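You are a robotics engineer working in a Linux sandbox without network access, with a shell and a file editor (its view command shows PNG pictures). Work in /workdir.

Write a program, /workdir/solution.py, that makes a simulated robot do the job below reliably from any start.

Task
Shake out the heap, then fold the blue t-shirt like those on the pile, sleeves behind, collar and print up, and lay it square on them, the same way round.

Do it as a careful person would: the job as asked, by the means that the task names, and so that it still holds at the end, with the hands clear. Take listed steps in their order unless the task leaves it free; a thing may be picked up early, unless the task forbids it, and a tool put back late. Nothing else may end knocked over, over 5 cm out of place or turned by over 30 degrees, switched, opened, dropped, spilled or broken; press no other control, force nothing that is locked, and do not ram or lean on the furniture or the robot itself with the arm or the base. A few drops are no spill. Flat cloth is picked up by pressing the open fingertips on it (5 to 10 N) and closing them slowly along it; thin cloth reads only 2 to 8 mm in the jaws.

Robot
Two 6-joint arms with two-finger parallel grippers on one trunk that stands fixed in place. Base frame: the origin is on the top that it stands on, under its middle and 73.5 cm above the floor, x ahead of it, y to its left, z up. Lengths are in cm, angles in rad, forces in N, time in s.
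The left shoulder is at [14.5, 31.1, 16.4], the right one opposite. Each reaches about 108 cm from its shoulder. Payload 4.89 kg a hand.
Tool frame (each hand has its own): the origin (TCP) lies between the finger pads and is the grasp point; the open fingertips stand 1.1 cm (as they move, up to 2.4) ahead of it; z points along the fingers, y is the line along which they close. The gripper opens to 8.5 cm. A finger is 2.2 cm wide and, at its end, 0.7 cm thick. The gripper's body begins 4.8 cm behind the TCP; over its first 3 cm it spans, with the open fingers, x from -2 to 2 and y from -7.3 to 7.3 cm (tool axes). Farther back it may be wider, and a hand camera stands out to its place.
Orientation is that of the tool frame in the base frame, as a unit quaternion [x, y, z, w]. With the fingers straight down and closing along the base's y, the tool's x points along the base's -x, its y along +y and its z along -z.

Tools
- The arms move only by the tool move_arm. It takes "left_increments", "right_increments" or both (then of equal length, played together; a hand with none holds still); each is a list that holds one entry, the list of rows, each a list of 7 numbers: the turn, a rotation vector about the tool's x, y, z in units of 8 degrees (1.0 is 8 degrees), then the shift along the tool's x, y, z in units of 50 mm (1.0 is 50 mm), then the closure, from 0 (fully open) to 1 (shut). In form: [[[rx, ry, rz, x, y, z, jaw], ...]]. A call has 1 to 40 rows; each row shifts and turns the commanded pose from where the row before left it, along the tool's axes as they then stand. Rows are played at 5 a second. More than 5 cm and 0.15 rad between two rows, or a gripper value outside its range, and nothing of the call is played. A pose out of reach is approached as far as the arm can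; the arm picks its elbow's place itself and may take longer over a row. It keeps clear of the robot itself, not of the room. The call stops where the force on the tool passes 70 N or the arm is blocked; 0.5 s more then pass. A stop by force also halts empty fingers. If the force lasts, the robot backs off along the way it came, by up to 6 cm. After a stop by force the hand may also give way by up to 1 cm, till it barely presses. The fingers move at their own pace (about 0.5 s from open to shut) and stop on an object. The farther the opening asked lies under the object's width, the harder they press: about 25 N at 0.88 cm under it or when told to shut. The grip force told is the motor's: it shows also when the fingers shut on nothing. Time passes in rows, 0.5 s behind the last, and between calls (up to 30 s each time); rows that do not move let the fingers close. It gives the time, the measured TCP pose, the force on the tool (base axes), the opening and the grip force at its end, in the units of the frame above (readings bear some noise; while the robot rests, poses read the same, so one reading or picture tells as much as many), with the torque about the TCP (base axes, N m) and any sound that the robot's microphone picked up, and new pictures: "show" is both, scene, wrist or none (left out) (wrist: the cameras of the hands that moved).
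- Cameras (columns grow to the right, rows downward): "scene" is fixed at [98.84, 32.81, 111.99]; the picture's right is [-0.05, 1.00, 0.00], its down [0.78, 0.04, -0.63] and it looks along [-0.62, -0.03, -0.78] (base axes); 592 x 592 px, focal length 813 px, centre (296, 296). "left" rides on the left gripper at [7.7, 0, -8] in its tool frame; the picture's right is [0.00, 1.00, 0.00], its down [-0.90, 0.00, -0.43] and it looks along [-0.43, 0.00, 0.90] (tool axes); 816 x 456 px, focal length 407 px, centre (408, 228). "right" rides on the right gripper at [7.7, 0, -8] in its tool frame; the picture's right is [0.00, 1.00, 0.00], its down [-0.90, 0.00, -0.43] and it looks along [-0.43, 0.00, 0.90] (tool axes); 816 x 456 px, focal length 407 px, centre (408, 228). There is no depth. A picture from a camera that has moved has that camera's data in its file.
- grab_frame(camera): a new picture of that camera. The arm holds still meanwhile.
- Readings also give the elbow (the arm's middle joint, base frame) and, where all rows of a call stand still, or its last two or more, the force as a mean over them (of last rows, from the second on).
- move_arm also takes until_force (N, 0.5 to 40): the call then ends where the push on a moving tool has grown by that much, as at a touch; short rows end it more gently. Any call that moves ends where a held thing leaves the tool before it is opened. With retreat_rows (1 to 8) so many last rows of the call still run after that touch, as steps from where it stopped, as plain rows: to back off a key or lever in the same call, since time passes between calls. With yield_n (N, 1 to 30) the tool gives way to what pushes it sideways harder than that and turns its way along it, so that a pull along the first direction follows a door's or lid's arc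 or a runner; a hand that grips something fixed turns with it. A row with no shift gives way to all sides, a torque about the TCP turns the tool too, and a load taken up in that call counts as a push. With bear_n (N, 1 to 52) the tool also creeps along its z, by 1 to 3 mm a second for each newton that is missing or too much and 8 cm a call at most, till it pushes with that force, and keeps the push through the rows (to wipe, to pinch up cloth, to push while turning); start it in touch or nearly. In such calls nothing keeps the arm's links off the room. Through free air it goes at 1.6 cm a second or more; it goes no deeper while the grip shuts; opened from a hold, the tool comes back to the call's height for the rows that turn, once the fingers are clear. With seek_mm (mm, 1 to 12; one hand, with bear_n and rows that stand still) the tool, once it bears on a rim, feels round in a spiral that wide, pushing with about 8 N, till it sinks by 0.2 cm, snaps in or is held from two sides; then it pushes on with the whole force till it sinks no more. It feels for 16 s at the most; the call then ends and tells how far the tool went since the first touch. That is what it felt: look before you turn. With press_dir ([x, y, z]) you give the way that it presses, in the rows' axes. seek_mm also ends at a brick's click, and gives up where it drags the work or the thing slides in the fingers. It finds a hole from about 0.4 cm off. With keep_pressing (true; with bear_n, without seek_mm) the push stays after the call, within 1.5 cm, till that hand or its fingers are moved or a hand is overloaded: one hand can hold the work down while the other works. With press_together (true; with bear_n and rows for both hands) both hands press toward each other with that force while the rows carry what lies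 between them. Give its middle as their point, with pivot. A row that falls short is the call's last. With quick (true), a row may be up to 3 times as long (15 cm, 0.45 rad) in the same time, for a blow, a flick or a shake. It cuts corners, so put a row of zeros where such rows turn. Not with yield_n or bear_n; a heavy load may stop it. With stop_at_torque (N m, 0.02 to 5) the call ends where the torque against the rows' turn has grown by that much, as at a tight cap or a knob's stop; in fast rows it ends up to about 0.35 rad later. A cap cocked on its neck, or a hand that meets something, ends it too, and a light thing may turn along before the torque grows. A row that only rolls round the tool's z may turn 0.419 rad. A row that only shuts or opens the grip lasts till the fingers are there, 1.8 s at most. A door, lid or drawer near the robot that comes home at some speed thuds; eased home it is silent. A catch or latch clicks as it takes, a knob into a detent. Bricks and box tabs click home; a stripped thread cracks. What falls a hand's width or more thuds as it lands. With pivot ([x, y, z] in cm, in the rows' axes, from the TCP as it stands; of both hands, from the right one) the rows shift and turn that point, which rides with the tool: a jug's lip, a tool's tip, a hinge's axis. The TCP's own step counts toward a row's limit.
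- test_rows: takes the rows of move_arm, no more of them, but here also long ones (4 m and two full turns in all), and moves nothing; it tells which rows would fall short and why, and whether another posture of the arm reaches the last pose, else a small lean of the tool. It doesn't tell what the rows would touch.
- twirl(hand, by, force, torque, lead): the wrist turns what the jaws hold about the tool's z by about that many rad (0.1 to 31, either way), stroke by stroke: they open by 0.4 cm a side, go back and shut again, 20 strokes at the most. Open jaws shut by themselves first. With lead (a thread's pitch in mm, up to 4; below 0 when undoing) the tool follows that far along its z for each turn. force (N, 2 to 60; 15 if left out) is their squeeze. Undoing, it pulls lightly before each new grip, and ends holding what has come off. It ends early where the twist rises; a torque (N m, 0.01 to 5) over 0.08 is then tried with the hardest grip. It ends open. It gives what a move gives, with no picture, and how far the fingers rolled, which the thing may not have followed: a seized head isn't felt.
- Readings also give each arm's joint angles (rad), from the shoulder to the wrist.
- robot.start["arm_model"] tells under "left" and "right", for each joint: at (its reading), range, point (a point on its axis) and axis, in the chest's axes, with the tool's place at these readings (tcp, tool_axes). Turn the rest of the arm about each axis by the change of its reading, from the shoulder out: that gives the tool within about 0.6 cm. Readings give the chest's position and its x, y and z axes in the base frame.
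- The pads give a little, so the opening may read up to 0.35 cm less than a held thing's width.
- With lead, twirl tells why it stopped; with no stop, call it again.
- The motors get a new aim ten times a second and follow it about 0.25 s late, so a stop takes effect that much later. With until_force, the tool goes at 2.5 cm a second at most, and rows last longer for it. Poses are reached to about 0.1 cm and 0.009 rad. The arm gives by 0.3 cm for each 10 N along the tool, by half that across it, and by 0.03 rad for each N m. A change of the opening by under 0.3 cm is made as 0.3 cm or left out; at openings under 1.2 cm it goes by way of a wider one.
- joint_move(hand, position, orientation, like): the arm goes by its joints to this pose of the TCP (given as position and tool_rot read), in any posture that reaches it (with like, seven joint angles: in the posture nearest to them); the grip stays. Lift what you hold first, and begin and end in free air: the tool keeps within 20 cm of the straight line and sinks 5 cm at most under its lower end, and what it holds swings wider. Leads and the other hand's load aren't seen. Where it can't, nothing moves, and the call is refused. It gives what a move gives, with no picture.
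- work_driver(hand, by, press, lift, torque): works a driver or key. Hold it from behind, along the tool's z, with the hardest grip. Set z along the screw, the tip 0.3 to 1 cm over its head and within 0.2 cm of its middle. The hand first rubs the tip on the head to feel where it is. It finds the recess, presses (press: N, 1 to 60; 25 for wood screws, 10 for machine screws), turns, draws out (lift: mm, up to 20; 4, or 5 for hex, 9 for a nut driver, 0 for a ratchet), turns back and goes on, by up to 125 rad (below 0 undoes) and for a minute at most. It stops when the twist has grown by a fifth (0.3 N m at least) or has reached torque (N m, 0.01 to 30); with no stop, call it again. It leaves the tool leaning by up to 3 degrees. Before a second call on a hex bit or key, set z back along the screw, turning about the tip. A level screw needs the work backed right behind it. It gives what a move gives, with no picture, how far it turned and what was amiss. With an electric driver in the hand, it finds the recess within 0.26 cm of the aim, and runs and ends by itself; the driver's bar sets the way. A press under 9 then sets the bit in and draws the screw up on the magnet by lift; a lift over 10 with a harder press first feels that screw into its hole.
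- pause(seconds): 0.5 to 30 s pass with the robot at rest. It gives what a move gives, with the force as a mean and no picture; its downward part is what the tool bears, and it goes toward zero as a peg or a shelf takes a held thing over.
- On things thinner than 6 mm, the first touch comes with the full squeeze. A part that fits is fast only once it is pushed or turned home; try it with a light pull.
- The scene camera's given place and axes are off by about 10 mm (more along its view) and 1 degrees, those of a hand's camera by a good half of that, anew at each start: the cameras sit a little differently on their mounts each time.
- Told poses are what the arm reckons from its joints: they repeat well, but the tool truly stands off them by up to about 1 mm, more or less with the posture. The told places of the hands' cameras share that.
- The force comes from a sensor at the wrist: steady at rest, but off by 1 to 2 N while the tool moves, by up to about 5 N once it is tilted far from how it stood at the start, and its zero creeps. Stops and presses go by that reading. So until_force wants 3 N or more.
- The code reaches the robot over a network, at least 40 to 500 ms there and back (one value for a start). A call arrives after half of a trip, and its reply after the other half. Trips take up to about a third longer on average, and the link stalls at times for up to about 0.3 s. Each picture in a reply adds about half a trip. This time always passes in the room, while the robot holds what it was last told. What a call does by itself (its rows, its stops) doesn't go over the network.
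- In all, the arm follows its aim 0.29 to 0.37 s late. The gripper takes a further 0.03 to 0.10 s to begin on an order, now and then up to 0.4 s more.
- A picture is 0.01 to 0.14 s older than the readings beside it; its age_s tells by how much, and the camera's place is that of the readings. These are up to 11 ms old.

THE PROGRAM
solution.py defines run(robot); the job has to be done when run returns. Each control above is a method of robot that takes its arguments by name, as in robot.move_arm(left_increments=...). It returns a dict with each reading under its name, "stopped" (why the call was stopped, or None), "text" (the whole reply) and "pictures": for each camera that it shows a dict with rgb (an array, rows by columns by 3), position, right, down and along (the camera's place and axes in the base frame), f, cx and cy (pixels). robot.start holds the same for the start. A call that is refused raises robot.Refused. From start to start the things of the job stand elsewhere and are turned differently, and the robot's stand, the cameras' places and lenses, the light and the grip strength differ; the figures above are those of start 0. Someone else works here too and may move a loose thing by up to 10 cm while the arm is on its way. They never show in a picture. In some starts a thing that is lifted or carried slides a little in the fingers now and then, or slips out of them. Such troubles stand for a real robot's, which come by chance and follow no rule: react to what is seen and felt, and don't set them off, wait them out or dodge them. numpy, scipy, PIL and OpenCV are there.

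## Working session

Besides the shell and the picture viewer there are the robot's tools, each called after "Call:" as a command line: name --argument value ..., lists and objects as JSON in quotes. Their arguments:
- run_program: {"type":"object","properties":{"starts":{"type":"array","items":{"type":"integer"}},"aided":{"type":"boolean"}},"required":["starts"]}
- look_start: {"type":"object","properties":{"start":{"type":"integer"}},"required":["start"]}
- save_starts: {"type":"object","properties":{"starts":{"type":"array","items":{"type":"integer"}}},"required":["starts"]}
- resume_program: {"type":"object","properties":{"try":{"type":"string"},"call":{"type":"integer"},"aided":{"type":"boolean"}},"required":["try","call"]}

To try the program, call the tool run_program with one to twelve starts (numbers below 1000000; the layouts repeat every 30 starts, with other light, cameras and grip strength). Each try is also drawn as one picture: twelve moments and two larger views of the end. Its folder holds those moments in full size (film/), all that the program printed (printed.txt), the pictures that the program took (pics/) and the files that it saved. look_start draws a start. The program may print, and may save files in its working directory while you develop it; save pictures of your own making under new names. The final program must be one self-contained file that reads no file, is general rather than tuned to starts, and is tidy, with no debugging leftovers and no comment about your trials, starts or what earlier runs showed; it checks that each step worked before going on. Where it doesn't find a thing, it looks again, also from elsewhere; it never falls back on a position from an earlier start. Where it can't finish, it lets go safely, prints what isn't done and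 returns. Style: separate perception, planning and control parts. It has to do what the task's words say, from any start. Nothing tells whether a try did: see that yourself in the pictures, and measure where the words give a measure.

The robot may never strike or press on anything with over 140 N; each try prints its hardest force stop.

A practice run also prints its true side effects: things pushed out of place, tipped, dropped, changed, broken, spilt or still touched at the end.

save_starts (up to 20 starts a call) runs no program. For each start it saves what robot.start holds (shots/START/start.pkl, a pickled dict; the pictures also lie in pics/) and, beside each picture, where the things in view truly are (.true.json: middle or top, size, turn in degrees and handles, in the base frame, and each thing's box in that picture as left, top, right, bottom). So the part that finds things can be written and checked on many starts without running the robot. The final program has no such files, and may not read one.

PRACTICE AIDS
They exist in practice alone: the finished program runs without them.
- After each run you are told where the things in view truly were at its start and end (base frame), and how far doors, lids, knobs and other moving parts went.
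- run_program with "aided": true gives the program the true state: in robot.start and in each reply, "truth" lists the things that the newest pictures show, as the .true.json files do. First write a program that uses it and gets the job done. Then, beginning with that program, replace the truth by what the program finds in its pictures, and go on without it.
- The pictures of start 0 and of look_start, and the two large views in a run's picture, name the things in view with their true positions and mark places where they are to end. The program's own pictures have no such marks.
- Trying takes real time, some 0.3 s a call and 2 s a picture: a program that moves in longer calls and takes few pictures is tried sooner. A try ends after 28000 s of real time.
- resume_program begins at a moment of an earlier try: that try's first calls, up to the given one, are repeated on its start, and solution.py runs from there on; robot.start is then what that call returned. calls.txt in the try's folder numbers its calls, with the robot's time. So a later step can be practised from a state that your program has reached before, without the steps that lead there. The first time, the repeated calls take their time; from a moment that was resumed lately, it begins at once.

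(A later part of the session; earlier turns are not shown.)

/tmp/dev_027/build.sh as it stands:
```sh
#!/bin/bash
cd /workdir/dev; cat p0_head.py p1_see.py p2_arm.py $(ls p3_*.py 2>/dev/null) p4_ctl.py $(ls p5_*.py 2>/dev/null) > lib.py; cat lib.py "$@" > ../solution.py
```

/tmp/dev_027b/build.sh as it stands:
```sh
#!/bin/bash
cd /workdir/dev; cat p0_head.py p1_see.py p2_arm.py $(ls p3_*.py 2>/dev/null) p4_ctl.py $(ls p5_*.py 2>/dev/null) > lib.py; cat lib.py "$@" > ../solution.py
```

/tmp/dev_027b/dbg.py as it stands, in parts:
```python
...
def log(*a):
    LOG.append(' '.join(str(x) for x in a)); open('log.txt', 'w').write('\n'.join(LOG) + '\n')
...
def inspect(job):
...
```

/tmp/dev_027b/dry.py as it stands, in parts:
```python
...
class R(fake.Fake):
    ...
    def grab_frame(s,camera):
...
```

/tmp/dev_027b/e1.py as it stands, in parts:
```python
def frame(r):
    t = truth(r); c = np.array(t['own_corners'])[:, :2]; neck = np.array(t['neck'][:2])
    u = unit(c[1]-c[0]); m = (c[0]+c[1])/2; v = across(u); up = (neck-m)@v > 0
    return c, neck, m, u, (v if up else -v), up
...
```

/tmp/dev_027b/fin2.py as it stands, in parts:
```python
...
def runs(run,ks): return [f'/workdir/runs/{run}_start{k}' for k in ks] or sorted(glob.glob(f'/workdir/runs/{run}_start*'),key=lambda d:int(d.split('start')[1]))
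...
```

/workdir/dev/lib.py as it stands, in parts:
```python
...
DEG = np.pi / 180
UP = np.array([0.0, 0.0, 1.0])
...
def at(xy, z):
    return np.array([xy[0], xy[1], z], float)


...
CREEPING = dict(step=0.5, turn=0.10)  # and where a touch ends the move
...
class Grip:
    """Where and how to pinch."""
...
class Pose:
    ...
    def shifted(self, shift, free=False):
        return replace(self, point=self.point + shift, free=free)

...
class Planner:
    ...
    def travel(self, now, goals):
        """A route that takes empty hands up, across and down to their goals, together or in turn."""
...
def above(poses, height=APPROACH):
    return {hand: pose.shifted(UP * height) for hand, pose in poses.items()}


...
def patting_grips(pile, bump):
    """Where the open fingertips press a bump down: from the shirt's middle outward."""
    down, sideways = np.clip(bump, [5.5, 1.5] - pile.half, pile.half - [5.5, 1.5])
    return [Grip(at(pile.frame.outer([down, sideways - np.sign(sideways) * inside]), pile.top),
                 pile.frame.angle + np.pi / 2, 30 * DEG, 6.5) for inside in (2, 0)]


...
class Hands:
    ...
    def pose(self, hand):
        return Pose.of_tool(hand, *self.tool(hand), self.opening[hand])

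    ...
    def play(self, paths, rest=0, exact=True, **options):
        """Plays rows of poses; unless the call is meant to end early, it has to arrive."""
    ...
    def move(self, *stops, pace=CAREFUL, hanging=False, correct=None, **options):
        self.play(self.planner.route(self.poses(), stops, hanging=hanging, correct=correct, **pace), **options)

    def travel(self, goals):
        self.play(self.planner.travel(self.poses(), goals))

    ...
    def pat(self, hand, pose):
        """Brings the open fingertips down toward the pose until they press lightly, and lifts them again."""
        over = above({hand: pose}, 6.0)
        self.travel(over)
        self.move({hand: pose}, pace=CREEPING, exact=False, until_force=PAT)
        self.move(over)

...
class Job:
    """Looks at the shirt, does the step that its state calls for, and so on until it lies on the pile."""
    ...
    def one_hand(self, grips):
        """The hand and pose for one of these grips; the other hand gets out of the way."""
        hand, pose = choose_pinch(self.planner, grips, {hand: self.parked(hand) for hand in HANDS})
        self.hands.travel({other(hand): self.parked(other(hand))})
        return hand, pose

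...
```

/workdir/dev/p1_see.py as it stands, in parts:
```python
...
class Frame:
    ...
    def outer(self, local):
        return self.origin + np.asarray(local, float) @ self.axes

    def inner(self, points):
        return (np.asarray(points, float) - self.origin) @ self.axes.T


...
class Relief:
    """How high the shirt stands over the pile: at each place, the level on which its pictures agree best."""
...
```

Call:
run_program --starts '[300,303,305,308,314,320,321,323,325,327,328,329]'

```text
start 300: the program ran to its end; ended at 630 s after 294 calls; force stops 0; side effects: none; picture: runs/028_start300/film.png
truly, at the start (base frame, cm): blue t-shirt middle [25.3, 23.1, 3.0], its own corners (two of the hem, then the upper outer ends) [[24.5, 30.2, 0.2], [25.1, 24.7, 0.1], [15.1, 19.5, 0.1], [32.8, 29.1, 0.1]], the middle of its top edge [22.6, 14.5, 0.4], 20% lying open; folded blue t-shirt middle [29.4, -18.4, 3.7], turned 68.0 degrees; folded blue t-shirt middle [28.5, -18.8, 1.6], turned 66.0 degrees; small grey board middle [28.7, -18.7, 0.3], turned 67.0 degrees
truly, at the end (base frame, cm): blue t-shirt middle [30.5, -18.8, 5.8], its own corners (two of the hem, then the upper outer ends) [[22.9, -17.6, 4.9], [24.9, -12.9, 5.5], [25.9, -20.2, 5.8], [29.0, -14.8, 4.8]], the middle of its top edge [19.8, -13.8, 5.7], 30% lying open; folded blue t-shirt middle [29.4, -18.4, 3.7], turned 68.0 degrees; folded blue t-shirt middle [28.5, -18.8, 1.6], turned 66.0 degrees; small grey board middle [28.8, -18.7, 0.3], turned 67.0 degrees
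shirt shaken out
shirt turned
shirt laid flat
shirt halved
shirt stacked
it bulges: folding it again
shirt trailed out
shirt shaken out
shirt shaken out
shirt shaken out
shirt shaken out
shirt shaken out
shirt turned
shirt laid flat
shirt halved
shirt stacked

start 303: the program ran to its end; ended at 224 s after 119 calls; force stops 0; side effects: none; picture: runs/028_start303/film.png
truly, at the start (base frame, cm): blue t-shirt middle [25.3, 23.1, 3.0], its own corners (two of the hem, then the upper outer ends) [[24.5, 30.2, 0.2], [25.1, 24.7, 0.1], [15.1, 19.5, 0.1], [32.8, 29.1, 0.1]], the middle of its top edge [22.6, 14.5, 0.4], 20% lying open; folded blue t-shirt middle [30.6, -7.6, 3.7], turned 95.0 degrees; folded blue t-shirt middle [29.4, -8.3, 1.6], turned 92.0 degrees; small grey board middle [30.1, -8.1, 0.3], turned 94.0 degrees
truly, at the end (base frame, cm): blue t-shirt middle [30.8, -8.2, 5.9], its own corners (two of the hem, then the upper outer ends) [[23.1, -8.7, 4.9], [20.0, -5.5, 4.9], [28.8, -11.4, 5.6], [29.9, -5.0, 4.8]], the middle of its top edge [19.4, -8.8, 4.9], 29% lying open; folded blue t-shirt middle [30.5, -7.5, 3.7], turned 95.0 degrees; folded blue t-shirt middle [29.3, -8.3, 1.6], turned 92.0 degrees; small grey board middle [30.1, -8.1, 0.3], turned 94.0 degrees
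shirt shaken out
shirt turned
shirt laid flat
shirt halved
shirt stacked

start 305: the program ran to its end; ended at 241 s after 110 calls; force stops 0; side effects: none; picture: runs/028_start305/film.png
truly, at the start (base frame, cm): blue t-shirt middle [25.3, 23.1, 3.0], its own corners (two of the hem, then the upper outer ends) [[24.5, 30.2, 0.2], [25.1, 24.7, 0.1], [15.1, 19.5, 0.1], [32.8, 29.1, 0.1]], the middle of its top edge [22.6, 14.5, 0.4], 20% lying open; folded blue t-shirt middle [31.8, -22.2, 3.7], turned 106.0 degrees; small grey board middle [31.5, -22.8, 0.3], turned 105.0 degrees
truly, at the end (base frame, cm): blue t-shirt middle [32.6, -22.2, 5.8], its own corners (two of the hem, then the upper outer ends) [[25.3, -26.3, 4.9], [22.3, -21.8, 4.9], [30.4, -24.8, 6.5], [29.7, -20.6, 4.8]], the middle of its top edge [21.6, -25.1, 4.9], 30% lying open; folded blue t-shirt middle [31.8, -22.2, 3.7], turned 106.0 degrees; folded blue t-shirt middle [30.9, -23.4, 1.6], turned 103.0 degrees; small grey board middle [31.5, -22.8, 0.3], turned 105.0 degrees
shirt shaken out
shirt turned
shirt laid flat
shirt halved
shirt stacked

start 308: the program ran to its end; ended at 235 s after 110 calls; force stops 0; side effects: none; picture: runs/028_start308/film.png
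truly, at the start (base frame, cm): blue t-shirt middle [22.7, 24.9, 3.0], its own corners (two of the hem, then the upper outer ends) [[23.5, 17.8, 0.2], [22.9, 23.3, 0.1], [32.9, 28.5, 0.1], [15.2, 18.9, 0.1]], the middle of its top edge [25.4, 33.5, 0.4], 20% lying open; folded blue t-shirt middle [30.8, -24.3, 3.7], turned 78.0 degrees; folded blue t-shirt middle [29.8, -24.2, 1.6], turned 75.0 degrees; small grey board middle [30.2, -24.6, 0.3], turned 77.0 degrees
truly, at the end (base frame, cm): blue t-shirt middle [31.6, -24.8, 5.9], its own corners (two of the hem, then the upper outer ends) [[24.2, -23.0, 4.9], [22.0, -19.3, 4.9], [28.0, -27.0, 5.7], [31.4, -22.3, 4.9]], the middle of its top edge [20.8, -22.2, 4.9], 30% lying open; folded blue t-shirt middle [30.8, -24.3, 3.7], turned 78.0 degrees; folded blue t-shirt middle [29.8, -24.1, 1.6], turned 76.0 degrees; small grey board middle [30.2, -24.6, 0.3], turned 77.0 degrees
shirt shaken out
shirt turned
shirt laid flat
shirt halved
shirt stacked

start 314: the program ran to its end; ended at 565 s after 259 calls; force stops 0; side effects: none; picture: runs/028_start314/film.png
truly, at the start (base frame, cm): blue t-shirt middle [22.7, 24.9, 3.0], its own corners (two of the hem, then the upper outer ends) [[23.5, 17.8, 0.2], [22.9, 23.3, 0.1], [32.9, 28.5, 0.1], [15.2, 18.9, 0.1]], the middle of its top edge [25.4, 33.5, 0.4], 20% lying open; folded blue t-shirt middle [30.4, -22.5, 3.7], turned 100.0 degrees; folded blue t-shirt middle [29.4, -23.7, 1.6], turned 98.0 degrees
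truly, at the end (base frame, cm): blue t-shirt middle [30.9, -22.5, 6.0], its own corners (two of the hem, then the upper outer ends) [[23.2, -24.7, 4.9], [18.9, -21.0, 4.9], [29.3, -24.3, 6.4], [29.4, -19.6, 4.8]], the middle of its top edge [20.5, -25.3, 5.3], 27% lying open; folded blue t-shirt middle [30.4, -22.5, 3.7], turned 100.0 degrees; folded blue t-shirt middle [29.3, -23.7, 1.6], turned 98.0 degrees; small grey board middle [30.0, -23.1, 0.3], turned 99.0 degrees
shirt shaken out
shirt turned
shirt laid flat
shirt halved
shirt stacked
it bulges: folding it again
shirt trailed out
shirt shaken out
shirt shaken out
shirt shaken out
shirt laid flat
shirt halved
shirt stacked

start 320: the program ran to its end; ended at 268 s after 118 calls; force stops 0; side effects: none; picture: runs/028_start320/film.png
truly, at the start (base frame, cm): blue t-shirt middle [30.3, 3.1, 3.0], its own corners (two of the hem, then the upper outer ends) [[29.5, 10.2, 0.2], [30.1, 4.7, 0.1], [20.1, -0.5, 0.1], [37.8, 9.1, 0.1]], the middle of its top edge [27.6, -5.5, 0.4], 20% lying open; folded blue t-shirt middle [34.5, -46.8, 3.7], turned 76.0 degrees; folded blue t-shirt middle [33.6, -46.8, 1.6], turned 73.0 degrees
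truly, at the end (base frame, cm): blue t-shirt middle [35.0, -46.5, 6.0], its own corners (two of the hem, then the upper outer ends) [[28.2, -42.9, 5.1], [27.9, -39.8, 4.9], [31.1, -48.1, 6.0], [34.5, -43.4, 4.9]], the middle of its top edge [23.6, -44.3, 4.8], 29% lying open; folded blue t-shirt middle [34.5, -46.8, 3.7], turned 76.0 degrees; folded blue t-shirt middle [33.6, -46.8, 1.6], turned 73.0 degrees; small grey board middle [33.9, -47.1, 0.3], turned 74.0 degrees
shirt shaken out
shirt turned
shirt laid flat
shirt halved
shirt stacked

start 321: the program ran to its end; ended at 249 s after 102 calls; force stops 0; side effects: none; picture: runs/028_start321/film.png
truly, at the start (base frame, cm): blue t-shirt middle [22.7, 24.9, 3.0], its own corners (two of the hem, then the upper outer ends) [[23.5, 17.8, 0.2], [22.9, 23.3, 0.1], [32.9, 28.5, 0.1], [15.2, 18.9, 0.1]], the middle of its top edge [25.4, 33.5, 0.4], 20% lying open; folded blue t-shirt middle [30.4, -23.7, 3.7], turned 80.0 degrees; folded blue t-shirt middle [29.4, -23.4, 1.6], turned 78.0 degrees; small grey board middle [29.8, -24.0, 0.3], turned 79.0 degrees
truly, at the end (base frame, cm): blue t-shirt middle [31.1, -23.8, 5.9], its own corners (two of the hem, then the upper outer ends) [[23.5, -22.1, 4.9], [21.3, -19.3, 5.1], [27.6, -27.7, 5.7], [29.3, -20.5, 4.8]], the middle of its top edge [20.1, -21.4, 4.9], 28% lying open; folded blue t-shirt middle [30.4, -23.6, 3.7], turned 80.0 degrees; folded blue t-shirt middle [29.4, -23.4, 1.6], turned 77.0 degrees; small grey board middle [29.8, -24.0, 0.3], turned 79.0 degrees
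shirt shaken out
shirt turned
shirt laid flat
shirt halved
shirt stacked

start 323: the program ran to its end; ended at 254 s after 120 calls; force stops 0; side effects: none; picture: runs/028_start323/film.png
truly, at the start (base frame, cm): blue t-shirt middle [25.3, 23.1, 3.0], its own corners (two of the hem, then the upper outer ends) [[24.5, 30.2, 0.2], [25.1, 24.7, 0.1], [15.1, 19.5, 0.1], [32.8, 29.1, 0.1]], the middle of its top edge [22.6, 14.5, 0.4], 20% lying open
truly, at the end (base frame, cm): blue t-shirt middle [33.1, -24.0, 5.9], its own corners (two of the hem, then the upper outer ends) [[25.8, -19.6, 4.9], [25.0, -16.2, 4.9], [29.4, -25.6, 6.0], [34.1, -21.0, 4.8]], the middle of its top edge [23.5, -19.0, 4.9], 28% lying open; folded blue t-shirt middle [32.8, -23.4, 3.7], turned 62.0 degrees; folded blue t-shirt middle [31.9, -23.8, 1.6], turned 60.0 degrees; small grey board middle [32.0, -23.6, 0.3], turned 61.0 degrees
shirt shaken out
shirt turned
shirt laid flat
shirt halved
shirt stacked

start 325: the program ran to its end; ended at 252 s after 118 calls; force stops 0; side effects: none; picture: runs/028_start325/film.png
truly, at the start (base frame, cm): blue t-shirt middle [22.7, 24.9, 3.0], its own corners (two of the hem, then the upper outer ends) [[23.5, 17.8, 0.2], [22.9, 23.3, 0.1], [32.9, 28.5, 0.1], [15.2, 18.9, 0.1]], the middle of its top edge [25.4, 33.5, 0.4], 20% lying open; folded blue t-shirt middle [33.3, -12.9, 3.7], turned 105.0 degrees; folded blue t-shirt middle [32.4, -14.1, 1.6], turned 103.0 degrees; small grey board middle [32.9, -13.5, 0.3], turned 104.0 degrees
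truly, at the end (base frame, cm): blue t-shirt middle [33.9, -13.2, 6.0], its own corners (two of the hem, then the upper outer ends) [[26.9, -14.6, 4.9], [24.2, -12.3, 4.9], [33.3, -17.0, 5.8], [30.8, -12.8, 4.9]], the middle of its top edge [22.6, -15.6, 5.3], 29% lying open; folded blue t-shirt middle [33.3, -12.9, 3.7], turned 105.0 degrees; folded blue t-shirt middle [32.3, -14.1, 1.6], turned 103.0 degrees; small grey board middle [32.9, -13.5, 0.3], turned 104.0 degrees
shirt shaken out
shirt turned
shirt laid flat
shirt halved
shirt stacked

start 327: the program ran to its end; ended at 194 s after 95 calls; force stops 0; side effects: none; picture: runs/028_start327/film.png
truly, at the start (base frame, cm): blue t-shirt middle [27.7, 4.9, 3.0], its own corners (two of the hem, then the upper outer ends) [[28.5, -2.2, 0.2], [27.9, 3.3, 0.1], [37.9, 8.5, 0.1], [20.2, -1.1, 0.1]], the middle of its top edge [30.4, 13.5, 0.4], 20% lying open; folded blue t-shirt middle [35.0, -41.3, 3.7], turned 120.0 degrees; folded blue t-shirt middle [34.4, -41.8, 1.6], turned 117.0 degrees; small grey board middle [34.8, -42.0, 0.3], turned 119.0 degrees
truly, at the end (base frame, cm): blue t-shirt middle [36.1, -40.5, 5.8], its own corners (two of the hem, then the upper outer ends) [[30.5, -45.3, 4.9], [25.0, -41.8, 4.9], [34.2, -43.6, 5.5], [35.5, -39.1, 4.9]], the middle of its top edge [26.5, -46.3, 5.2], 31% lying open; folded blue t-shirt middle [35.0, -41.3, 3.7], turned 120.0 degrees; folded blue t-shirt middle [34.4, -41.8, 1.6], turned 117.0 degrees; small grey board middle [34.8, -42.0, 0.3], turned 119.0 degrees
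shirt shaken out
shirt laid flat
shirt halved
shirt stacked

start 328: the program ran to its end; ended at 599 s after 258 calls; force stops 0; side effects: none; picture: runs/028_start328/film.png
truly, at the start (base frame, cm): blue t-shirt middle [25.3, 23.1, 3.0], its own corners (two of the hem, then the upper outer ends) [[24.5, 30.2, 0.2], [25.1, 24.7, 0.1], [15.1, 19.5, 0.1], [32.8, 29.1, 0.1]], the middle of its top edge [22.6, 14.5, 0.4], 20% lying open; folded blue t-shirt middle [33.5, -7.7, 3.7], turned 74.0 degrees; folded blue t-shirt middle [32.5, -7.8, 1.6], turned 72.0 degrees; small grey board middle [32.8, -8.0, 0.3], turned 73.0 degrees
truly, at the end (base frame, cm): blue t-shirt middle [34.4, -8.6, 5.8], its own corners (two of the hem, then the upper outer ends) [[26.7, -8.2, 4.9], [24.9, -2.3, 4.9], [29.9, -9.3, 5.9], [34.5, -5.1, 4.9]], the middle of its top edge [23.4, -6.1, 4.9], 30% lying open; folded blue t-shirt middle [33.4, -7.7, 3.7], turned 74.0 degrees; folded blue t-shirt middle [32.5, -7.8, 1.6], turned 72.0 degrees; small grey board middle [32.8, -8.0, 0.3], turned 73.0 degrees
shirt shaken out
shirt turned
shirt laid flat
shirt halved
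shirt stacked
it bulges: folding it again
shirt trailed out
shirt shaken out
shirt shaken out
shirt shaken out
shirt turned
shirt laid flat
shirt halved
shirt stacked

start 329: the program ran to its end; ended at 465 s after 221 calls; force stops 0; side effects: none; picture: runs/028_start329/film.png
truly, at the start (base frame, cm): blue t-shirt middle [25.3, 23.1, 3.0], its own corners (two of the hem, then the upper outer ends) [[24.5, 30.2, 0.2], [25.1, 24.7, 0.1], [15.1, 19.5, 0.1], [32.8, 29.1, 0.1]], the middle of its top edge [22.6, 14.5, 0.4], 20% lying open; folded blue t-shirt middle [32.0, -23.2, 3.7], turned 78.0 degrees; folded blue t-shirt middle [31.0, -23.0, 1.6], turned 76.0 degrees; small grey board middle [31.4, -23.5, 0.3], turned 77.0 degrees
truly, at the end (base frame, cm): blue t-shirt middle [32.4, -23.3, 6.0], its own corners (two of the hem, then the upper outer ends) [[23.4, -22.1, 4.9], [23.8, -18.4, 4.9], [30.4, -25.2, 6.4], [33.7, -21.3, 4.9]], the middle of its top edge [20.7, -22.0, 5.1], 29% lying open; folded blue t-shirt middle [32.0, -23.2, 3.7], turned 78.0 degrees; folded blue t-shirt middle [31.0, -23.0, 1.6], turned 76.0 degrees; small grey board middle [31.4, -23.5, 0.3], turned 77.0 degrees
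shirt shaken out
shirt turned
shirt laid flat
shirt halved
shirt stacked
it bulges: folding it again
shirt trailed out
shirt shaken out
shirt laid flat
shirt halved
shirt stacked
```

```bash
cd /workdir; cp -r dev /tmp/dev_028; cp solution.py /tmp/sol_028.py; python3 dev/clean.py 028
```

```text
300.143 print [-0.8  0.6] -0.7 far [-10.3 -10.8 -10.8] near [10.4 10.2  9.9] bot [10.9 11.4 11.2] top [-11.1 -10.8 -11.8] hmax 9.1 over [1.2 1.5][0.2 1. ] it bulges
300.336 print [-1.6  0.1] -0.9 far [-10.3 -10.5 -10.6] near [10.1 10.2  9.9] bot [11.4 11.5 12. ] top [-11.1 -11.4 -11.9] hmax 8.6 over [1.1 1.2][0.9 1.2] None
303.142 print [-1.4 -0. ] -1.4 far [ -9.9 -10.5 -10.4] near [9.5 9.3 9.1] bot [10.9 10.8 10.5] top [-11.8 -11.4 -12. ] hmax 7.5 over [1.5 1.3][-0.1  0.3] None
305.133 print [-1.   0.6] 1.8 far [-10.8 -10.8 -10.3] near [10.2 10.2 10.5] bot [11.2 11.5 11.2] top [-10.9 -11.2 -11.8] hmax 8.4 over [1.1 1.5][0.4 1.1] None
308.133 print [-0.7  0.4] 1.0 far [-10.4 -10.8 -10.9] near [10.1 10.1 10. ] bot [12.1 11.3 11.1] top [-11.2 -10.6 -11.6] hmax 8.3 over [1.  1.5][1.  0.8] None
314.144 print [-0.8  0.9] -1.7 far [ -8.9 -10.3  -9.8] near [ 9.7  9.6 10. ] bot [10.3 10.7 10.5] top [ -9.5 -10.7 -11.2] hmax 9.0 over [0.7 1.3][-0.2  0.7] it bulges
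314.296 print [-0.9  0.4] -0.4 far [ -9.1 -10.1  -9. ] near [9.5 9.6 9.4] bot [11.2 10.7 10.5] top [-11.4 -10.8 -11.6] hmax 8.5 over [1.5 0.9][0.  0.4] None
320.142 print [-1.3 -0.4] 0.4 far [-10.  -11.2  -9.8] near [10.1 10.1  9.5] bot [11.7 11.2 11.5] top [-12.4 -11.6 -11.7] hmax 8.7 over [1.8 1.3][0.6 0.4] None
321.124 print [-1.   0.4] 0.4 far [-9.7 -9.8 -9.6] near [9.7 9.6 9.8] bot [11.4 11.1 10.9] top [-11.  -10.7 -11.6] hmax 7.0 over [1.  0.7][0.4 0.6] None
323.145 print [-0.8  0. ] 0.3 far [ -9.7 -10.1  -9.7] near [9.3 9.3 9.4] bot [10.6 10.8 10.7] top [-11.3 -10.4 -11.6] hmax 7.9 over [1.5 0.9][-0.2  0.2] None
325.143 print [-1.2  0.4] -1.0 far [ -8.9 -10.9 -10.6] near [9.6 9.6 9.5] bot [10.9 10.7 10.6] top [-10.9 -11.4 -12.1] hmax 8.0 over [1.5 1.6][-0.1  0.5] None
327.115 print [-0.5  0.4] 5.1 far [-10.5 -10.6 -10.8] near [10.3 10.5 10.2] bot [11.6 11.2 10.9] top [-10.1 -10.4 -11.2] hmax 7.6 over [0.3 1.3][1.  1.2] None
328.142 print [-0.8  0.5] -1.6 far [ -9.9 -10.4  -9.5] near [10.1  9.8  9.7] bot [10.6 11.  11.2] top [-11.2 -10.9 -11.8] hmax 8.7 over [1.3 1.2][0.2 1. ] it bulges
328.295 print [-0.6 -0.1] 1.6 far [-10.6 -10.9 -11. ] near [9.7 9.6 9.6] bot [12.1 11.4 11.3] top [-11.4 -10.7 -11. ] hmax 7.7 over [1.3 1.7][1.  0.5] None
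329.256 print [-0.5  0.1] 0.7 far [-10.  -10.4 -10.7] near [ 9.9 10.  10.2] bot [11.1 11.1 11.2] top [-12.  -12.  -11.7] hmax 8.4 over [1.5 1.3][0.1 0.8] None
```

View /workdir/pics/m.png

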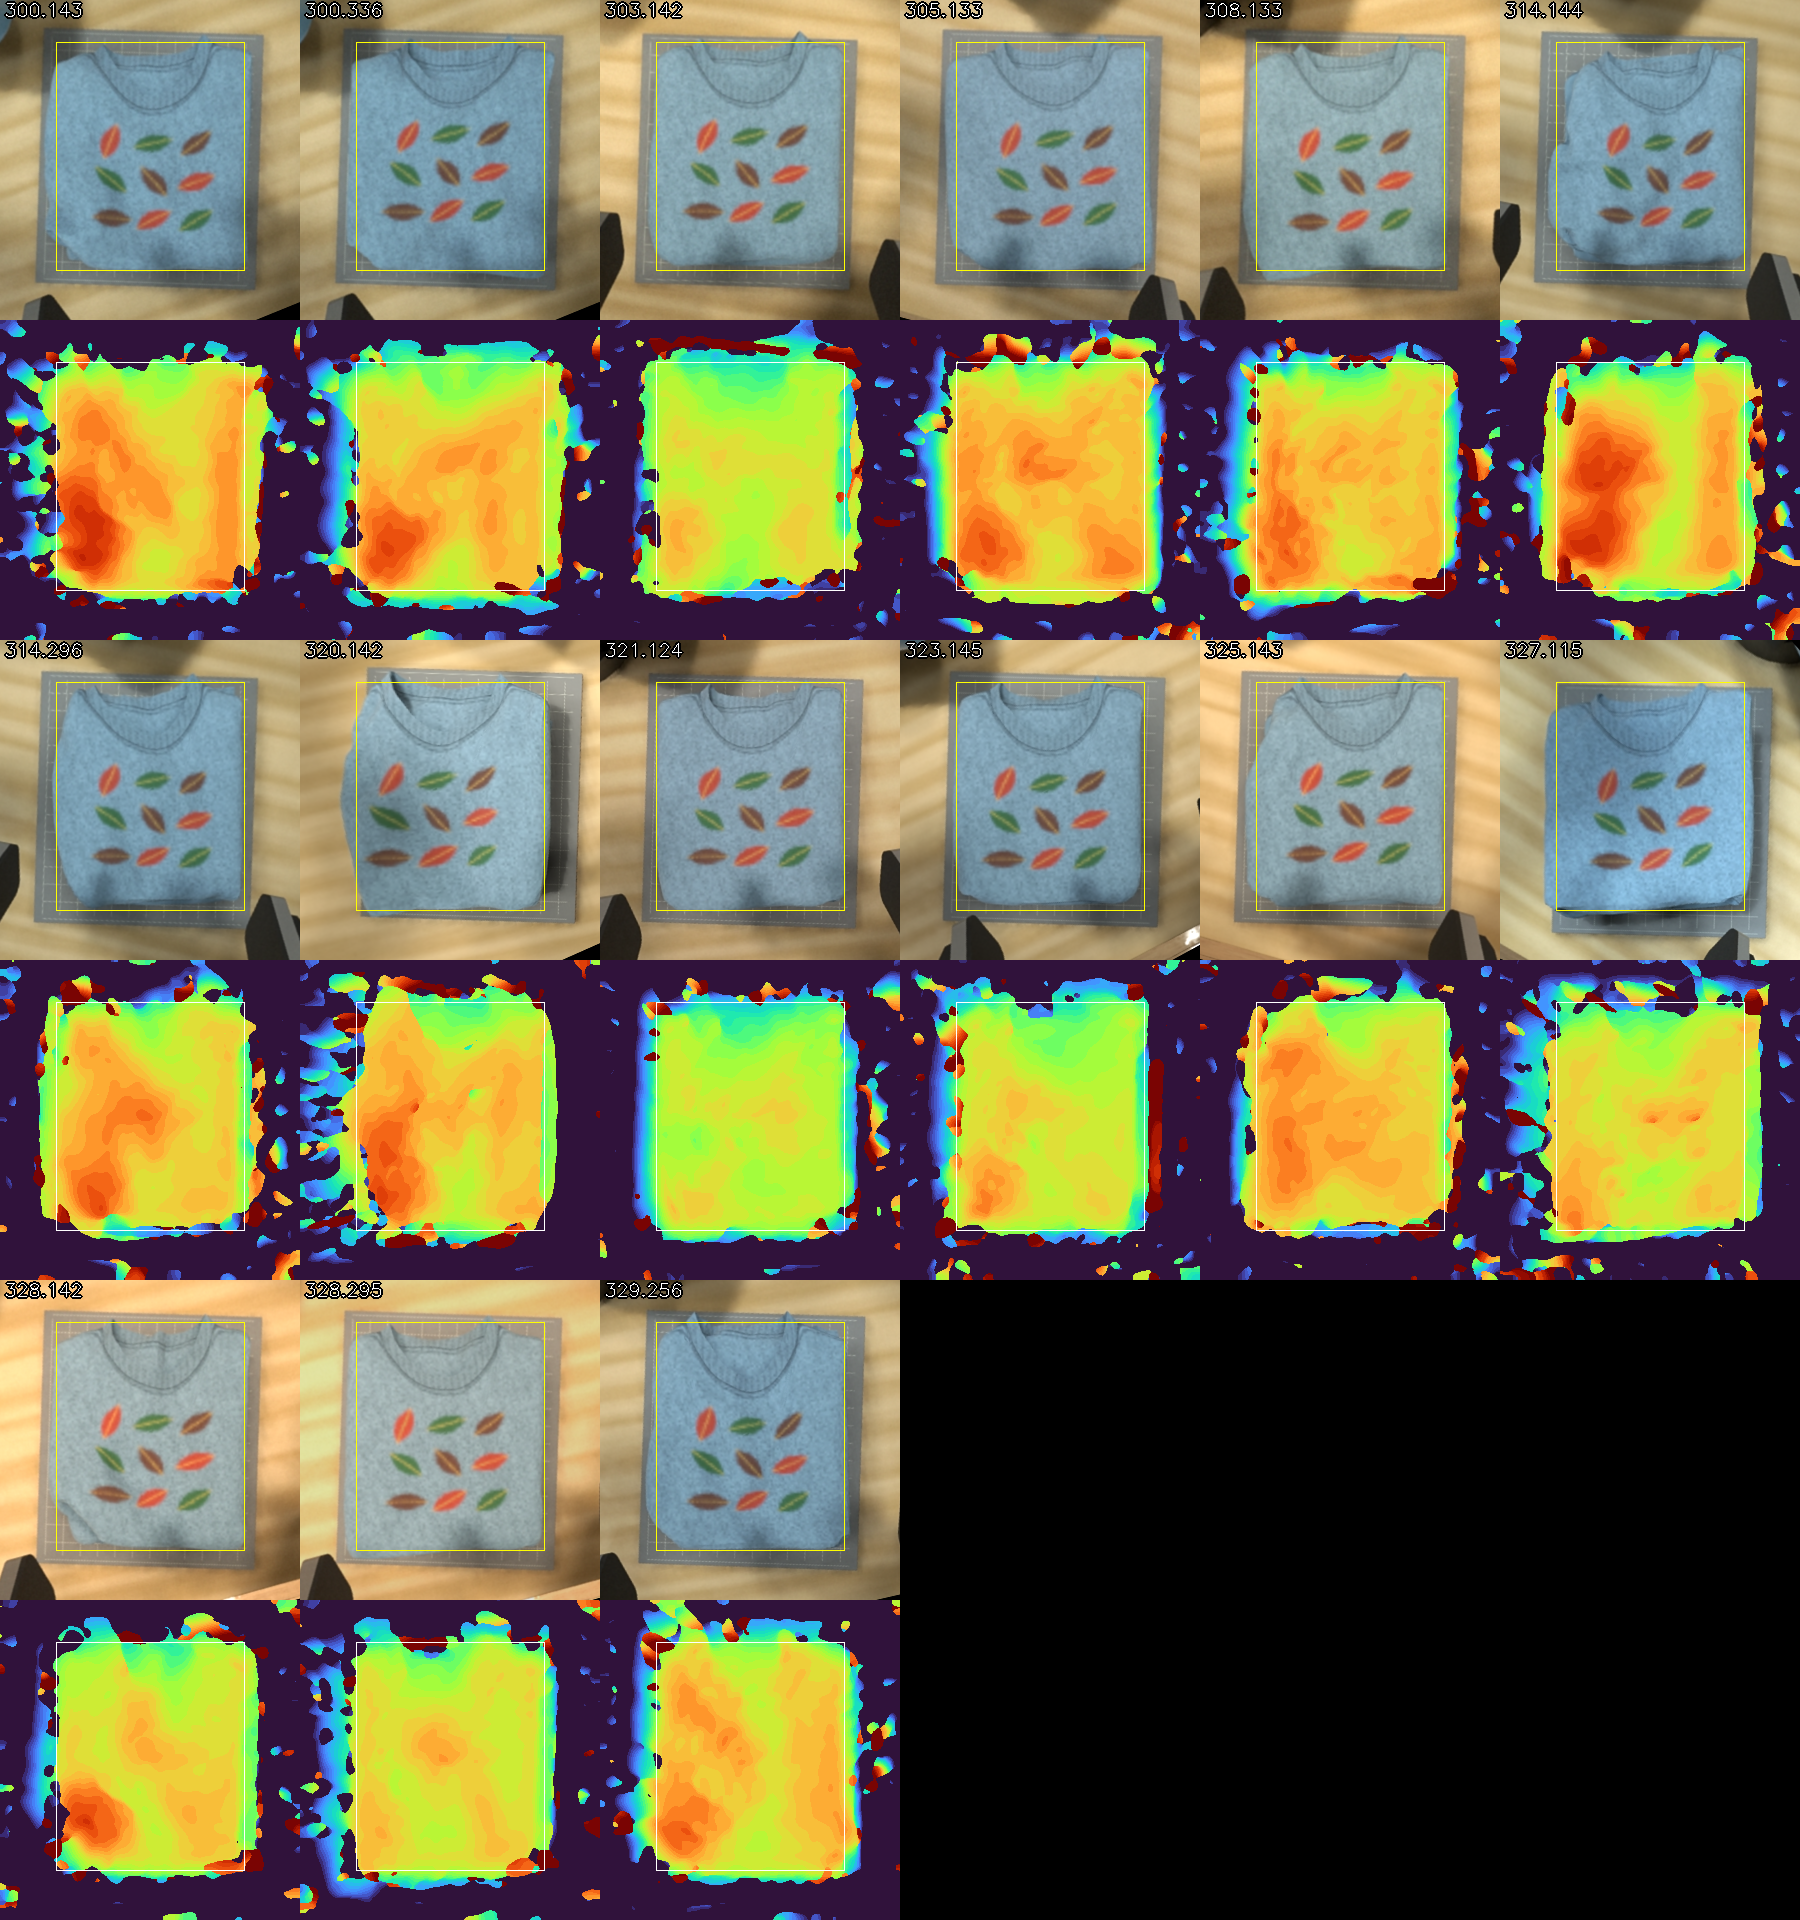

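```bash
cd /workdir; for r in 019 020 021 022 023 024 025 026; do d=$(ls -d runs/${r}_* 2>/dev/null | head -1); echo "== $d $(ls -d runs/${r}_* | wc -l)"; sed -n '/^def zigzag/,/^def stacking/p' $d/solution.py | grep -v '^$' | sed -n '2,$p' | grep -v '"""\|^    [A-Za-z][a-z]* [a-z]* [a-z]\|^def\|inward = '; ls $d | grep pkl | tr '\n' ' '; done; cat dev/x4.py dev/x5.py dev/x6.py | head -120
```

```text
== runs/019_start33 1
== runs/020_start33 1
== runs/021_start33 12
state.pkl == runs/022_start33 12
state.pkl x_a0_hand.pkl x_a0_scene.pkl x_a1_hand.pkl x_a1_scene.pkl x_a2_hand.pkl x_a2_scene.pkl x_a3_scene.pkl x_a4_scene.pkl x_b2_scene.pkl x_b4_scene.pkl x_c2_scene.pkl x_c4_scene.pkl x_s0.pkl x_s1.pkl x_s2.pkl == runs/023_start30 12
    over it. The near side is drawn under at the end, by fingers that lean so as to lay their pinch flat.
    half, top = pile.half[1], pile.top + 0.8
    turning_z = top + 2 * half + 2.5 - FOLD_GRIP / 2
    places = ((6.6, top + 37, 0, 0), (6.6, turning_z + 16, -6, 0), (0.6 - half, turning_z, -6, 0),
              (half - 1.6, top + 1, 1.5, 40))
    return [Station(pile.frame.outer([middle, side * sideways]), z, pile.frame.angle + turn + side * skew * DEG,
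                    tuple(lean * DEG * inward)) for sideways, z, skew, lean in places]
state.pkl x_s0.pkl x_s1.pkl == runs/024_start32 12
    over it. The near side is drawn under at the end, by fingers that lean so as to lay their pinch flat.
    half, top = pile.half[1], pile.top + 0.8
    turning_z = top + 2 * half + 2.1 - FOLD_GRIP / 2
    places = ((5.6, top + 37, 0, 0), (5.6, turning_z + 16, -8, 0), (-0.4 - half, turning_z, -8, 0),
              (half - 1.6, top + 1, 1.5, 40))
    return [Station(pile.frame.outer([middle, side * sideways]), z, pile.frame.angle + turn + side * skew * DEG,
                    tuple(lean * DEG * inward)) for sideways, z, skew, lean in places]
== runs/025_start60 12
    over it. The near side is drawn under at the end, by fingers that lean so as to lay their pinch flat.
    half, top = pile.half[1], pile.top + 0.8
    turning_z = top + 2 * half + 2.1 - FOLD_GRIP / 2
    places = ((3.6, top + 37, 0, 0), (3.6, turning_z + 16, -4, 0), (-2.4 - half, turning_z, -4, 0),
              (half - 0.6, top + 1, 1, 40))
    return [Station(pile.frame.outer([middle, side * sideways]), z, pile.frame.angle + turn + side * skew * DEG,
                    tuple(lean * DEG * inward)) for sideways, z, skew, lean in places]
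state.pkl x_s0.pkl x_s1.pkl == runs/026_start110 12
    over it. The near side is drawn under at the end, by fingers that lean so as to lay their pinch flat.
    half, top = pile.half[1], pile.top + 0.8
    turning_z = top + 2 * half + 2.1 - FOLD_GRIP / 2
    places = ((5.3, top + 37, 0, 0), (5.3, turning_z + 16, -5, 0), (-0.7 - half, turning_z, -5, 0),
              (half - 1.4, top + 1, 1, 40))
    return [Station(pile.frame.outer([middle, side * sideways]), z, pile.frame.angle + turn + side * skew * DEG,
                    tuple(lean * DEG * inward)) for sideways, z, skew, lean in places]
state.pkl x_s0.pkl 

def snap(job, tag, hand=None):
    for c in ['scene']+([hand] if hand else []):
        d = job.robot.grab_frame(camera=c)['pictures'][c]
        if not DRY: pickle.dump(d, open(f'x_{tag}_{"scene" if c == "scene" else "hand"}.pkl', 'wb'))
    log('SNAP', tag, {h: (job.pile.frame.inner(p.point[:2]).round(1).tolist(), round(p.point[2], 1), (job.pile.frame.axes @ p.lean/DEG).round().tolist()) for h, p in job.hands.poses().items()})
def mix(a, b, s): return Station(a.middle+s*(b.middle-a.middle), a.z+s*(b.z-a.z), a.angle)
def stereo(job, tag):
    P = [job.over_pile((0, 6), -60*DEG), job.over_pile((10, 8), 60*DEG), job.over_pile()]
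    c = job.pile.frame.origin; P.append(job.picture(at(c+[20, 24], 24), at(c, 4), 0.6))
    if not DRY: pickle.dump(P, open(f'x_{tag}.pkl', 'wb'))
    log('STEREO', tag)
def fold_onto_pile(self, shirt):
    hold, span = self.take(stacking_holds(shirt, self.pile)); S = hold.stations; H = self.hands; F = self.pile.frame
    side = np.sign(F.inner(S[5].middle)[1]); out = side*F.axes[1]; span += 1
    fh = 'left' if abs(wrap(S[5].angle-F.angle)) < 1 else 'right'
    go = lambda st, **k: H.carry(st, span, pace=GENTLE, **k)
    H.carry(S[1:3], span, rest=10)
    go([S[3]]); snap(self, 'a0', fh)
    go([mix(S[3], S[4], 0.65)]); snap(self, 'a1', fh)
    go(S[4:5]); snap(self, 'a2', fh)
    go([mix(S[4], S[5], 0.5)]); snap(self, 'a3')
    go(S[5:]); snap(self, 'a4')
    def up(): H.carry([mix(S[4], S[5], 0.4), mix(S[2], S[4], 0.5), S[2]], span, rest=10, pace=dict(step=3.0, turn=0.1))
    up()
    deep = Station(S[4].middle-4*out, S[4].z-4, S[4].angle)
    go([S[3], deep], rest=2); snap(self, 'b2')
    go(S[5:]); snap(self, 'b4')
    up()
    skew = Station(S[4].middle-1.3*out, S[4].z, S[4].angle-side*2.5/span)
    early = Station(S[3].middle-1.3*out, S[3].z, S[3].angle-side*2.5/span)
    go([early, skew], rest=2); snap(self, 'c2')
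    end = Station(S[5].middle-1.0*out, S[5].z, S[5].angle, tuple(-40*DEG*out))
    try: go([end])
    except NoWay: log('NOLEAN'); go(S[5:])
    snap(self, 'c4')
    self.laid = Laid('stacked', np.array([H.pose(h).point[:2] for h in HANDS])); H.let_go()
Job.fold_onto_pile = fold_onto_pile
def pat(job, down, sideways, yaw, opening):
    pile = job.pile
    grip = Grip(at(pile.frame.outer([down, sideways]), pile.top), pile.frame.angle+yaw, 30*DEG, opening)
    ways = []
    for h, flip in product(HANDS, (0, np.pi)):
        try: p, c = job.planner.pinch_pose(h, grip, flip, job.parked(other(h))); ways.append((c+3*(h == 'right'), h, p))
        except NoWay: pass
    _, h, p = min(ways, key=lambda w: w[0])
    if np.linalg.norm(job.hands.pose(other(h)).point-job.parked(other(h)).point) > 2: job.hands.travel({other(h): job.parked(other(h))})
    p = p.shifted(UP*6); job.hands.travel({h: p})
    job.hands.move({h: p.shifted(-UP*6.5)}, pace=dict(step=0.5, turn=0.1), exact=False, until_force=4)
    job.hands.move({h: p})
_finale = finale
def finale(job):
    _finale(job)
    if job.laid.step != 'stacked': return
    pile = job.pile; side = np.sign(pile.frame.inner(job.laid.ends.mean(0))[1]); w = pile.half[1]
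    stereo(job, 's0')
    for down in (5.5, -5.5): pat(job, down, side*(w-1.5), np.pi/2, 6.5)
    stereo(job, 's1')
    for inside in (4, 1.5):
        for down in (5.5, -5.5): pat(job, down, -side*(w-inside), np.pi/2, 6.5)
    stereo(job, 's2')
_work = Job.work
fault_on_pile = lambda *a: None


_smooth = Job.smooth_down; NS = []
def smooth_down(job):
    r = _smooth(job); NS.append(r); print('check:', r)
    return r or ('forced' if len(NS) == 1 else None)
Job.smooth_down = smooth_down
MOST_STEPS = 19; STEPS_TO_REFOLD = 8


VARIANTS = ['V0', 'V1', 'V2', 'arc', 'deep', 'over', 'drag']
def measure(job, tag, side):
    r = job.robot.grab_frame(camera='scene'); F = job.pile.frame
    t = [x for x in r.get('truth') or [] if x['name'] == 'blue t-shirt']
    if not t: r = job.robot.grab_frame(camera='left'); t = [x for x in r.get('truth') or [] if x['name'] == 'blue t-shirt']
    if not t: return log('LAY', tag, 'unseen')
    q = lambda k: (F.inner(np.array(t[0][k])[..., :2])*[1, side]).round(1).tolist()
    log('LAY', tag, dict(top=t[0]['top_z'], corners=q('corners'), own=q('own_corners'), neck=q('neck'), centre=q('centre')))
def fold_onto_pile(self, shirt):
    hold, span = self.take(stacking_holds(shirt, self.pile)); S = hold.stations; H = self.hands; F = self.pile.frame
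    side = np.sign(F.inner(S[5].middle)[1]); span += 1; mid = F.inner(S[5].middle)[0]; base = S[2].angle
    top = self.pile.top+0.8; tz = S[4].z; dx = self.pile.half[1]-9.2
    def st(x, z, skew=0, lean=0): return Station(F.outer([mid, side*(x+np.sign(x)*dx)]), z, base+side*skew*DEG, tuple(-lean*DEG*side*F.axes[1]))
    end = st(7.6, top+1, 1.5, 40)
    def plain(x, skew): return [st(x+15.2, tz+16, skew), st(x, tz, skew)]
    V = dict(V0=(plain(-9.6, -8), [end]), V1=(plain(-11.1, -4), [end]), V2=(plain(-12.6, -4), [end]),
             arc=(plain(-9.6, -8), [st(-3, top+17.5, -6, 5), st(2.9, top+13.5, -3, 15), st(6.8, top+7.5, 0, 28), end]),
             deep=([st(5.6, tz+16, -8), st(-13.6, tz-4, -8)], [end]),
             over=(plain(-9.6, -8), [st(10.4, top+3, 1.5, 30), st(7.6, top+3, 1.5, 40), end]),
             drag=([st(14, top+35, -4), st(14, top+25, -4), st(-9.6, tz, -4)], [end]))
    k = int(abs(self.mount[0])*1e5) % 7
    order = VARIANTS[k:]+VARIANTS[:k]
    H.carry(S[1:3], span, rest=10)
    for n, name in enumerate(order):
        out, back = V[name]
        try:
            H.carry(out, span, rest=2, pace=GENTLE, drape=F.axes[1])
            H.carry(back, span, pace=GENTLE); measure(self, f'{n} {name}', side)
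        except NoWay as e: log('LAY', n, name, 'NOWAY', e)
        if n < len(order)-1:
            H.carry([st(1, top+9), st(-2, top+28), S[2]], span, rest=8, pace=dict(step=3.5, turn=0.12))
    self.laid = Laid('stacked', np.array([H.pose(h).point[:2] for h in HANDS])); H.let_go(); measure(self, '7 released', side)
Job.fold_onto_pile = fold_onto_pile
def smooth_down(job):
    job.inspect(); pile = job.pile; side = np.sign(pile.frame.inner(job.laid.ends.mean(0))[1])
    for inside in (3, 0.8):
        for down in (5.5, -2.5):
            with suppress(Setback):
                job.hands.pat(*job.one_hand([Grip(at(pile.frame.outer([down, -side*(pile.half[1]-inside)]), pile.top), pile.frame.angle+np.pi/2, 30*DEG, 6.5)]))
    job.inspect(); measure(job, '8 patted', side)
Job.smooth_down = smooth_down
MOST_STEPS = 9
```

```bash
cd /workdir; cat > /tmp/t34.py <<'E'
import glob,re,numpy as np,collections
R=collections.defaultdict(list)
for d in sorted(glob.glob('/workdir/runs/024_*')):
    for l in open(d+'/log.txt'):
        m=re.match(r'LAY (\d) (\w+) (\{.*)',l)
        if m:
            x=eval(m[3]); c=np.array(x['corners']); far=c[np.argsort(c[:,1])[:2]]; far=far[np.argsort(far[:,0])]
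            R[m[2]].append((x['top'],*far[1],far[0][1],x['neck'][1],int(m[1])))
for k,v in R.items():
    v=np.array(v); print(k,len(v),'top',np.sort(v[:,0]),'\n    corner y',np.sort(v[:,2]),'x %.1f shoulder y %.1f neck %.1f'%(v[:,1].mean(),v[:,3].mean(),v[:,4].mean()))
E
python3 /tmp/t34.py
```

```text
V1 10 top [7.8 7.9 8.2 8.4 8.8 8.8 9.1 9.1 9.5 9.8] 
    corner y [-12.7 -10.9 -10.9 -10.6 -10.1 -10.   -9.4  -9.3  -8.6  -7.8] x 9.3 shoulder y -10.0 neck 0.6
V2 10 top [7.6 7.8 7.8 7.9 8.  8.  8.  8.1 8.3 8.8] 
    corner y [-11.8 -11.7 -11.5 -11.4 -11.  -10.9 -10.9 -10.4 -10.3 -10.2] x 9.1 shoulder y -10.6 neck 0.5
arc 10 top [8.2 8.2 8.3 8.3 8.8 8.8 9.  9.2 9.3 9.7] 
    corner y [-11.5 -10.2  -9.8  -9.2  -9.   -9.   -8.3  -8.1  -7.2  -6.5] x 8.5 shoulder y -8.2 neck 3.1
deep 10 top [ 7.9  8.1  8.4  8.8  8.8  9.   9.2  9.2  9.4 10. ] 
    corner y [-11.3 -10.3 -10.1  -9.9  -9.5  -9.   -8.9  -7.8  -7.1  -6.4] x 8.8 shoulder y -9.0 neck 0.7
over 10 top [8.3 8.3 8.4 8.5 9.4 9.5 9.5 9.6 9.8 9.8] 
    corner y [-10.4 -10.1  -8.8  -8.5  -8.4  -7.6  -7.4  -6.8  -6.3  -6. ] x 8.4 shoulder y -7.2 neck 3.3
drag 10 top [8.  8.  8.2 8.5 8.5 8.7 8.7 8.7 8.9 9.4] 
    corner y [-8.2 -6.6 -6.6 -6.3 -6.  -5.9 -5.9 -5.8 -5.8 -5.5] x 10.2 shoulder y -6.6 neck 0.8
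V0 10 top [8.  8.  8.1 8.5 8.7 8.7 8.9 9.2 9.6 9.7] 
    corner y [-10.7 -10.2  -9.6  -9.5  -8.7  -8.4  -8.1  -7.9  -7.3  -7.3] x 9.4 shoulder y -9.1 neck 0.7
released 10 top [7.9 8.  8.  8.2 8.4 8.5 8.6 8.7 9.  9.2] 
    corner y [-12.7 -11.9 -10.2  -9.8  -9.7  -9.5  -8.8  -8.6  -7.8  -7.4] x 9.2 shoulder y -9.9 neck 1.0
patted 10 top [7.3 7.5 7.8 7.8 8.  8.1 8.1 8.6 8.6 9. ] 
    corner y [-13.1 -12.2 -10.7 -10.2 -10.   -9.8  -9.2  -9.2  -8.2  -8. ] x 8.9 shoulder y -10.2 neck 0.7
```

```bash
cd /workdir
cat > dev/x8.py <<'E'


GROUPS = {(34.3, -25.3): 'A', (28.5, -9.3): 'B', (28.8, -14.2): 'C', (33.6, -15.8): 'A', (31.7, -25.7): 'B', (33.4, -12.0): 'C',
          (28.2, -19.0): 'A', (29.3, -16.0): 'B', (30.2, -15.3): 'C', (32.6, -24.1): 'A', (31.1, -24.2): 'B', (31.8, -21.8): 'C'}
RELIEFS = []
_rinit = Relief.__init__
def rinit(s, *a): _rinit(s, *a); RELIEFS.append(s)
Relief.__init__ = rinit
def measure(job, tag):
    r = job.robot.grab_frame(camera='scene'); F = job.pile.frame
    t = [x for x in r.get('truth') or [] if x['name'] == 'blue t-shirt']
    if not t: return log('LAY', tag, 'unseen')
    q = lambda k: F.inner(np.array(t[0][k])[..., :2]).round(1).tolist()
    log('LAY', tag, dict(top=t[0]['top_z'], corners=q('corners'), neck=q('neck'), centre=q('centre')))
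def peak(job):
    R = RELIEFS[-1]; m = (R.places[:, 0] > 2) & (R.places[:, 1] < -1)
    return R.places[m][np.argmax(R.heights[m])]
def touch(job, down, sideways, force, lift=None, shift=None, yaw=np.pi/2, dwell=0):
    pile = job.pile; H = job.hands
    with suppress(Setback):
        h, p = job.one_hand([Grip(at(pile.frame.outer([down, sideways]), pile.top-0.5), pile.frame.angle+yaw, 30*DEG, 6.5)])
        H.travel(above({h: p}, 6.5)); H.move({h: p}, pace=CREEPING, exact=False, until_force=force)
        log('TOUCH', round(down, 1), round(sideways, 1), force, round(H.pose(h).point[2], 2))
        if dwell: H.play({h: [H.pose(h)]*dwell}, exact=False)
        if shift is not None:
            a = H.pose(h).shifted(UP*lift); H.move({h: a}, {h: a.shifted(at(np.array(shift) @ pile.frame.axes, 0))}, pace=CREEPING, exact=False)
        H.move({h: H.pose(h).shifted(UP*6)})
def smooth_down(job):
    o = job.pile.frame.origin; g = min(GROUPS.items(), key=lambda kv: np.linalg.norm(o-[0.4, 0]-kv[0]))[1]; log('GROUP', g); print('group', g)
    bumps, fault = job.inspect(); measure(job, g+'0')
    for bump in bumps:
        for grip in patting_grips(job.pile, bump):
            with suppress(Setback): job.hands.pat(*job.one_hand([grip]))
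    bumps, fault = job.inspect(); measure(job, g+'1'); print(fault)
    d, s = peak(job); d = min(d, 5.5)
    if g == 'A':
        for inside in (1, -1): touch(job, d, s+inside, 4)
    if g == 'B': touch(job, d, s+2, 4, 1.0, [0, -4])
    if g == 'C':
        for dd in (5.5, 7.5, 9.3): touch(job, dd, -5.3, 4, yaw=0)
    bumps, fault = job.inspect(); measure(job, g+'2'); print(fault)
    d, s = peak(job); d = min(d, 5.5)
    if g == 'A':
        for inside in (1.5, 0): touch(job, d, s+inside, 14, dwell=4)
    if g == 'B': touch(job, d, s+1, 4, 0.2, [0.5, -1.5])
    if g == 'C': touch(job, 5, -5.3, 4, 1.0, [4.5, -0.5], yaw=0)
    bumps, fault = job.inspect(); measure(job, g+'3'); print(fault)
Job.smooth_down = smooth_down
MOST_STEPS = 12
E
bash dev/build.sh dbg.py x8.py; (python3 dev/dry.py 1 2 > /tmp/o1 & python3 dev/dry.py 4 > /tmp/o2; wait); cat /tmp/o1 /tmp/o2; grep "TOUCH\|LAY\|GROUP" /tmp/log.txt
```

```text
1 16 4 CRASH        ~~~~~~~~^^
  File "/workdir/solution.py", line 1481, in work
    self.step()
    ~~~~~~~~~^^
  File "/workdir/solution.py", line 1458, in step
    hem = find_hem(shirt, self.room, by_shape=last not in ("laid flat", "halved"),
                   laid=self.laid.ends if last == "turned" else None)
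  File "/workdir/solution.py", line 1539, in g
    r = f(*a, **k); after(r, *a, **k); return r
                    ~~~~~^^^^^^^^^^^^
TypeError: _hem() got an unexpected keyword argument 'by_shape'

2 16 4 CRASH        ~~~~~~~~^^
  File "/workdir/solution.py", line 1481, in work
    self.step()
    ~~~~~~~~~^^
  File "/workdir/solution.py", line 1458, in step
    hem = find_hem(shirt, self.room, by_shape=last not in ("laid flat", "halved"),
                   laid=self.laid.ends if last == "turned" else None)
  File "/workdir/solution.py", line 1539, in g
    r = f(*a, **k); after(r, *a, **k); return r
                    ~~~~~^^^^^^^^^^^^
TypeError: _hem() got an unexpected keyword argument 'by_shape'

4 16 4 CRASH        ~~~~~~~~^^
  File "/workdir/solution.py", line 1481, in work
    self.step()
    ~~~~~~~~~^^
  File "/workdir/solution.py", line 1458, in step
    hem = find_hem(shirt, self.room, by_shape=last not in ("laid flat", "halved"),
                   laid=self.laid.ends if last == "turned" else None)
  File "/workdir/solution.py", line 1539, in g
    r = f(*a, **k); after(r, *a, **k); return r
                    ~~~~~^^^^^^^^^^^^
TypeError: _hem() got an unexpected keyword argument 'by_shape'
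```

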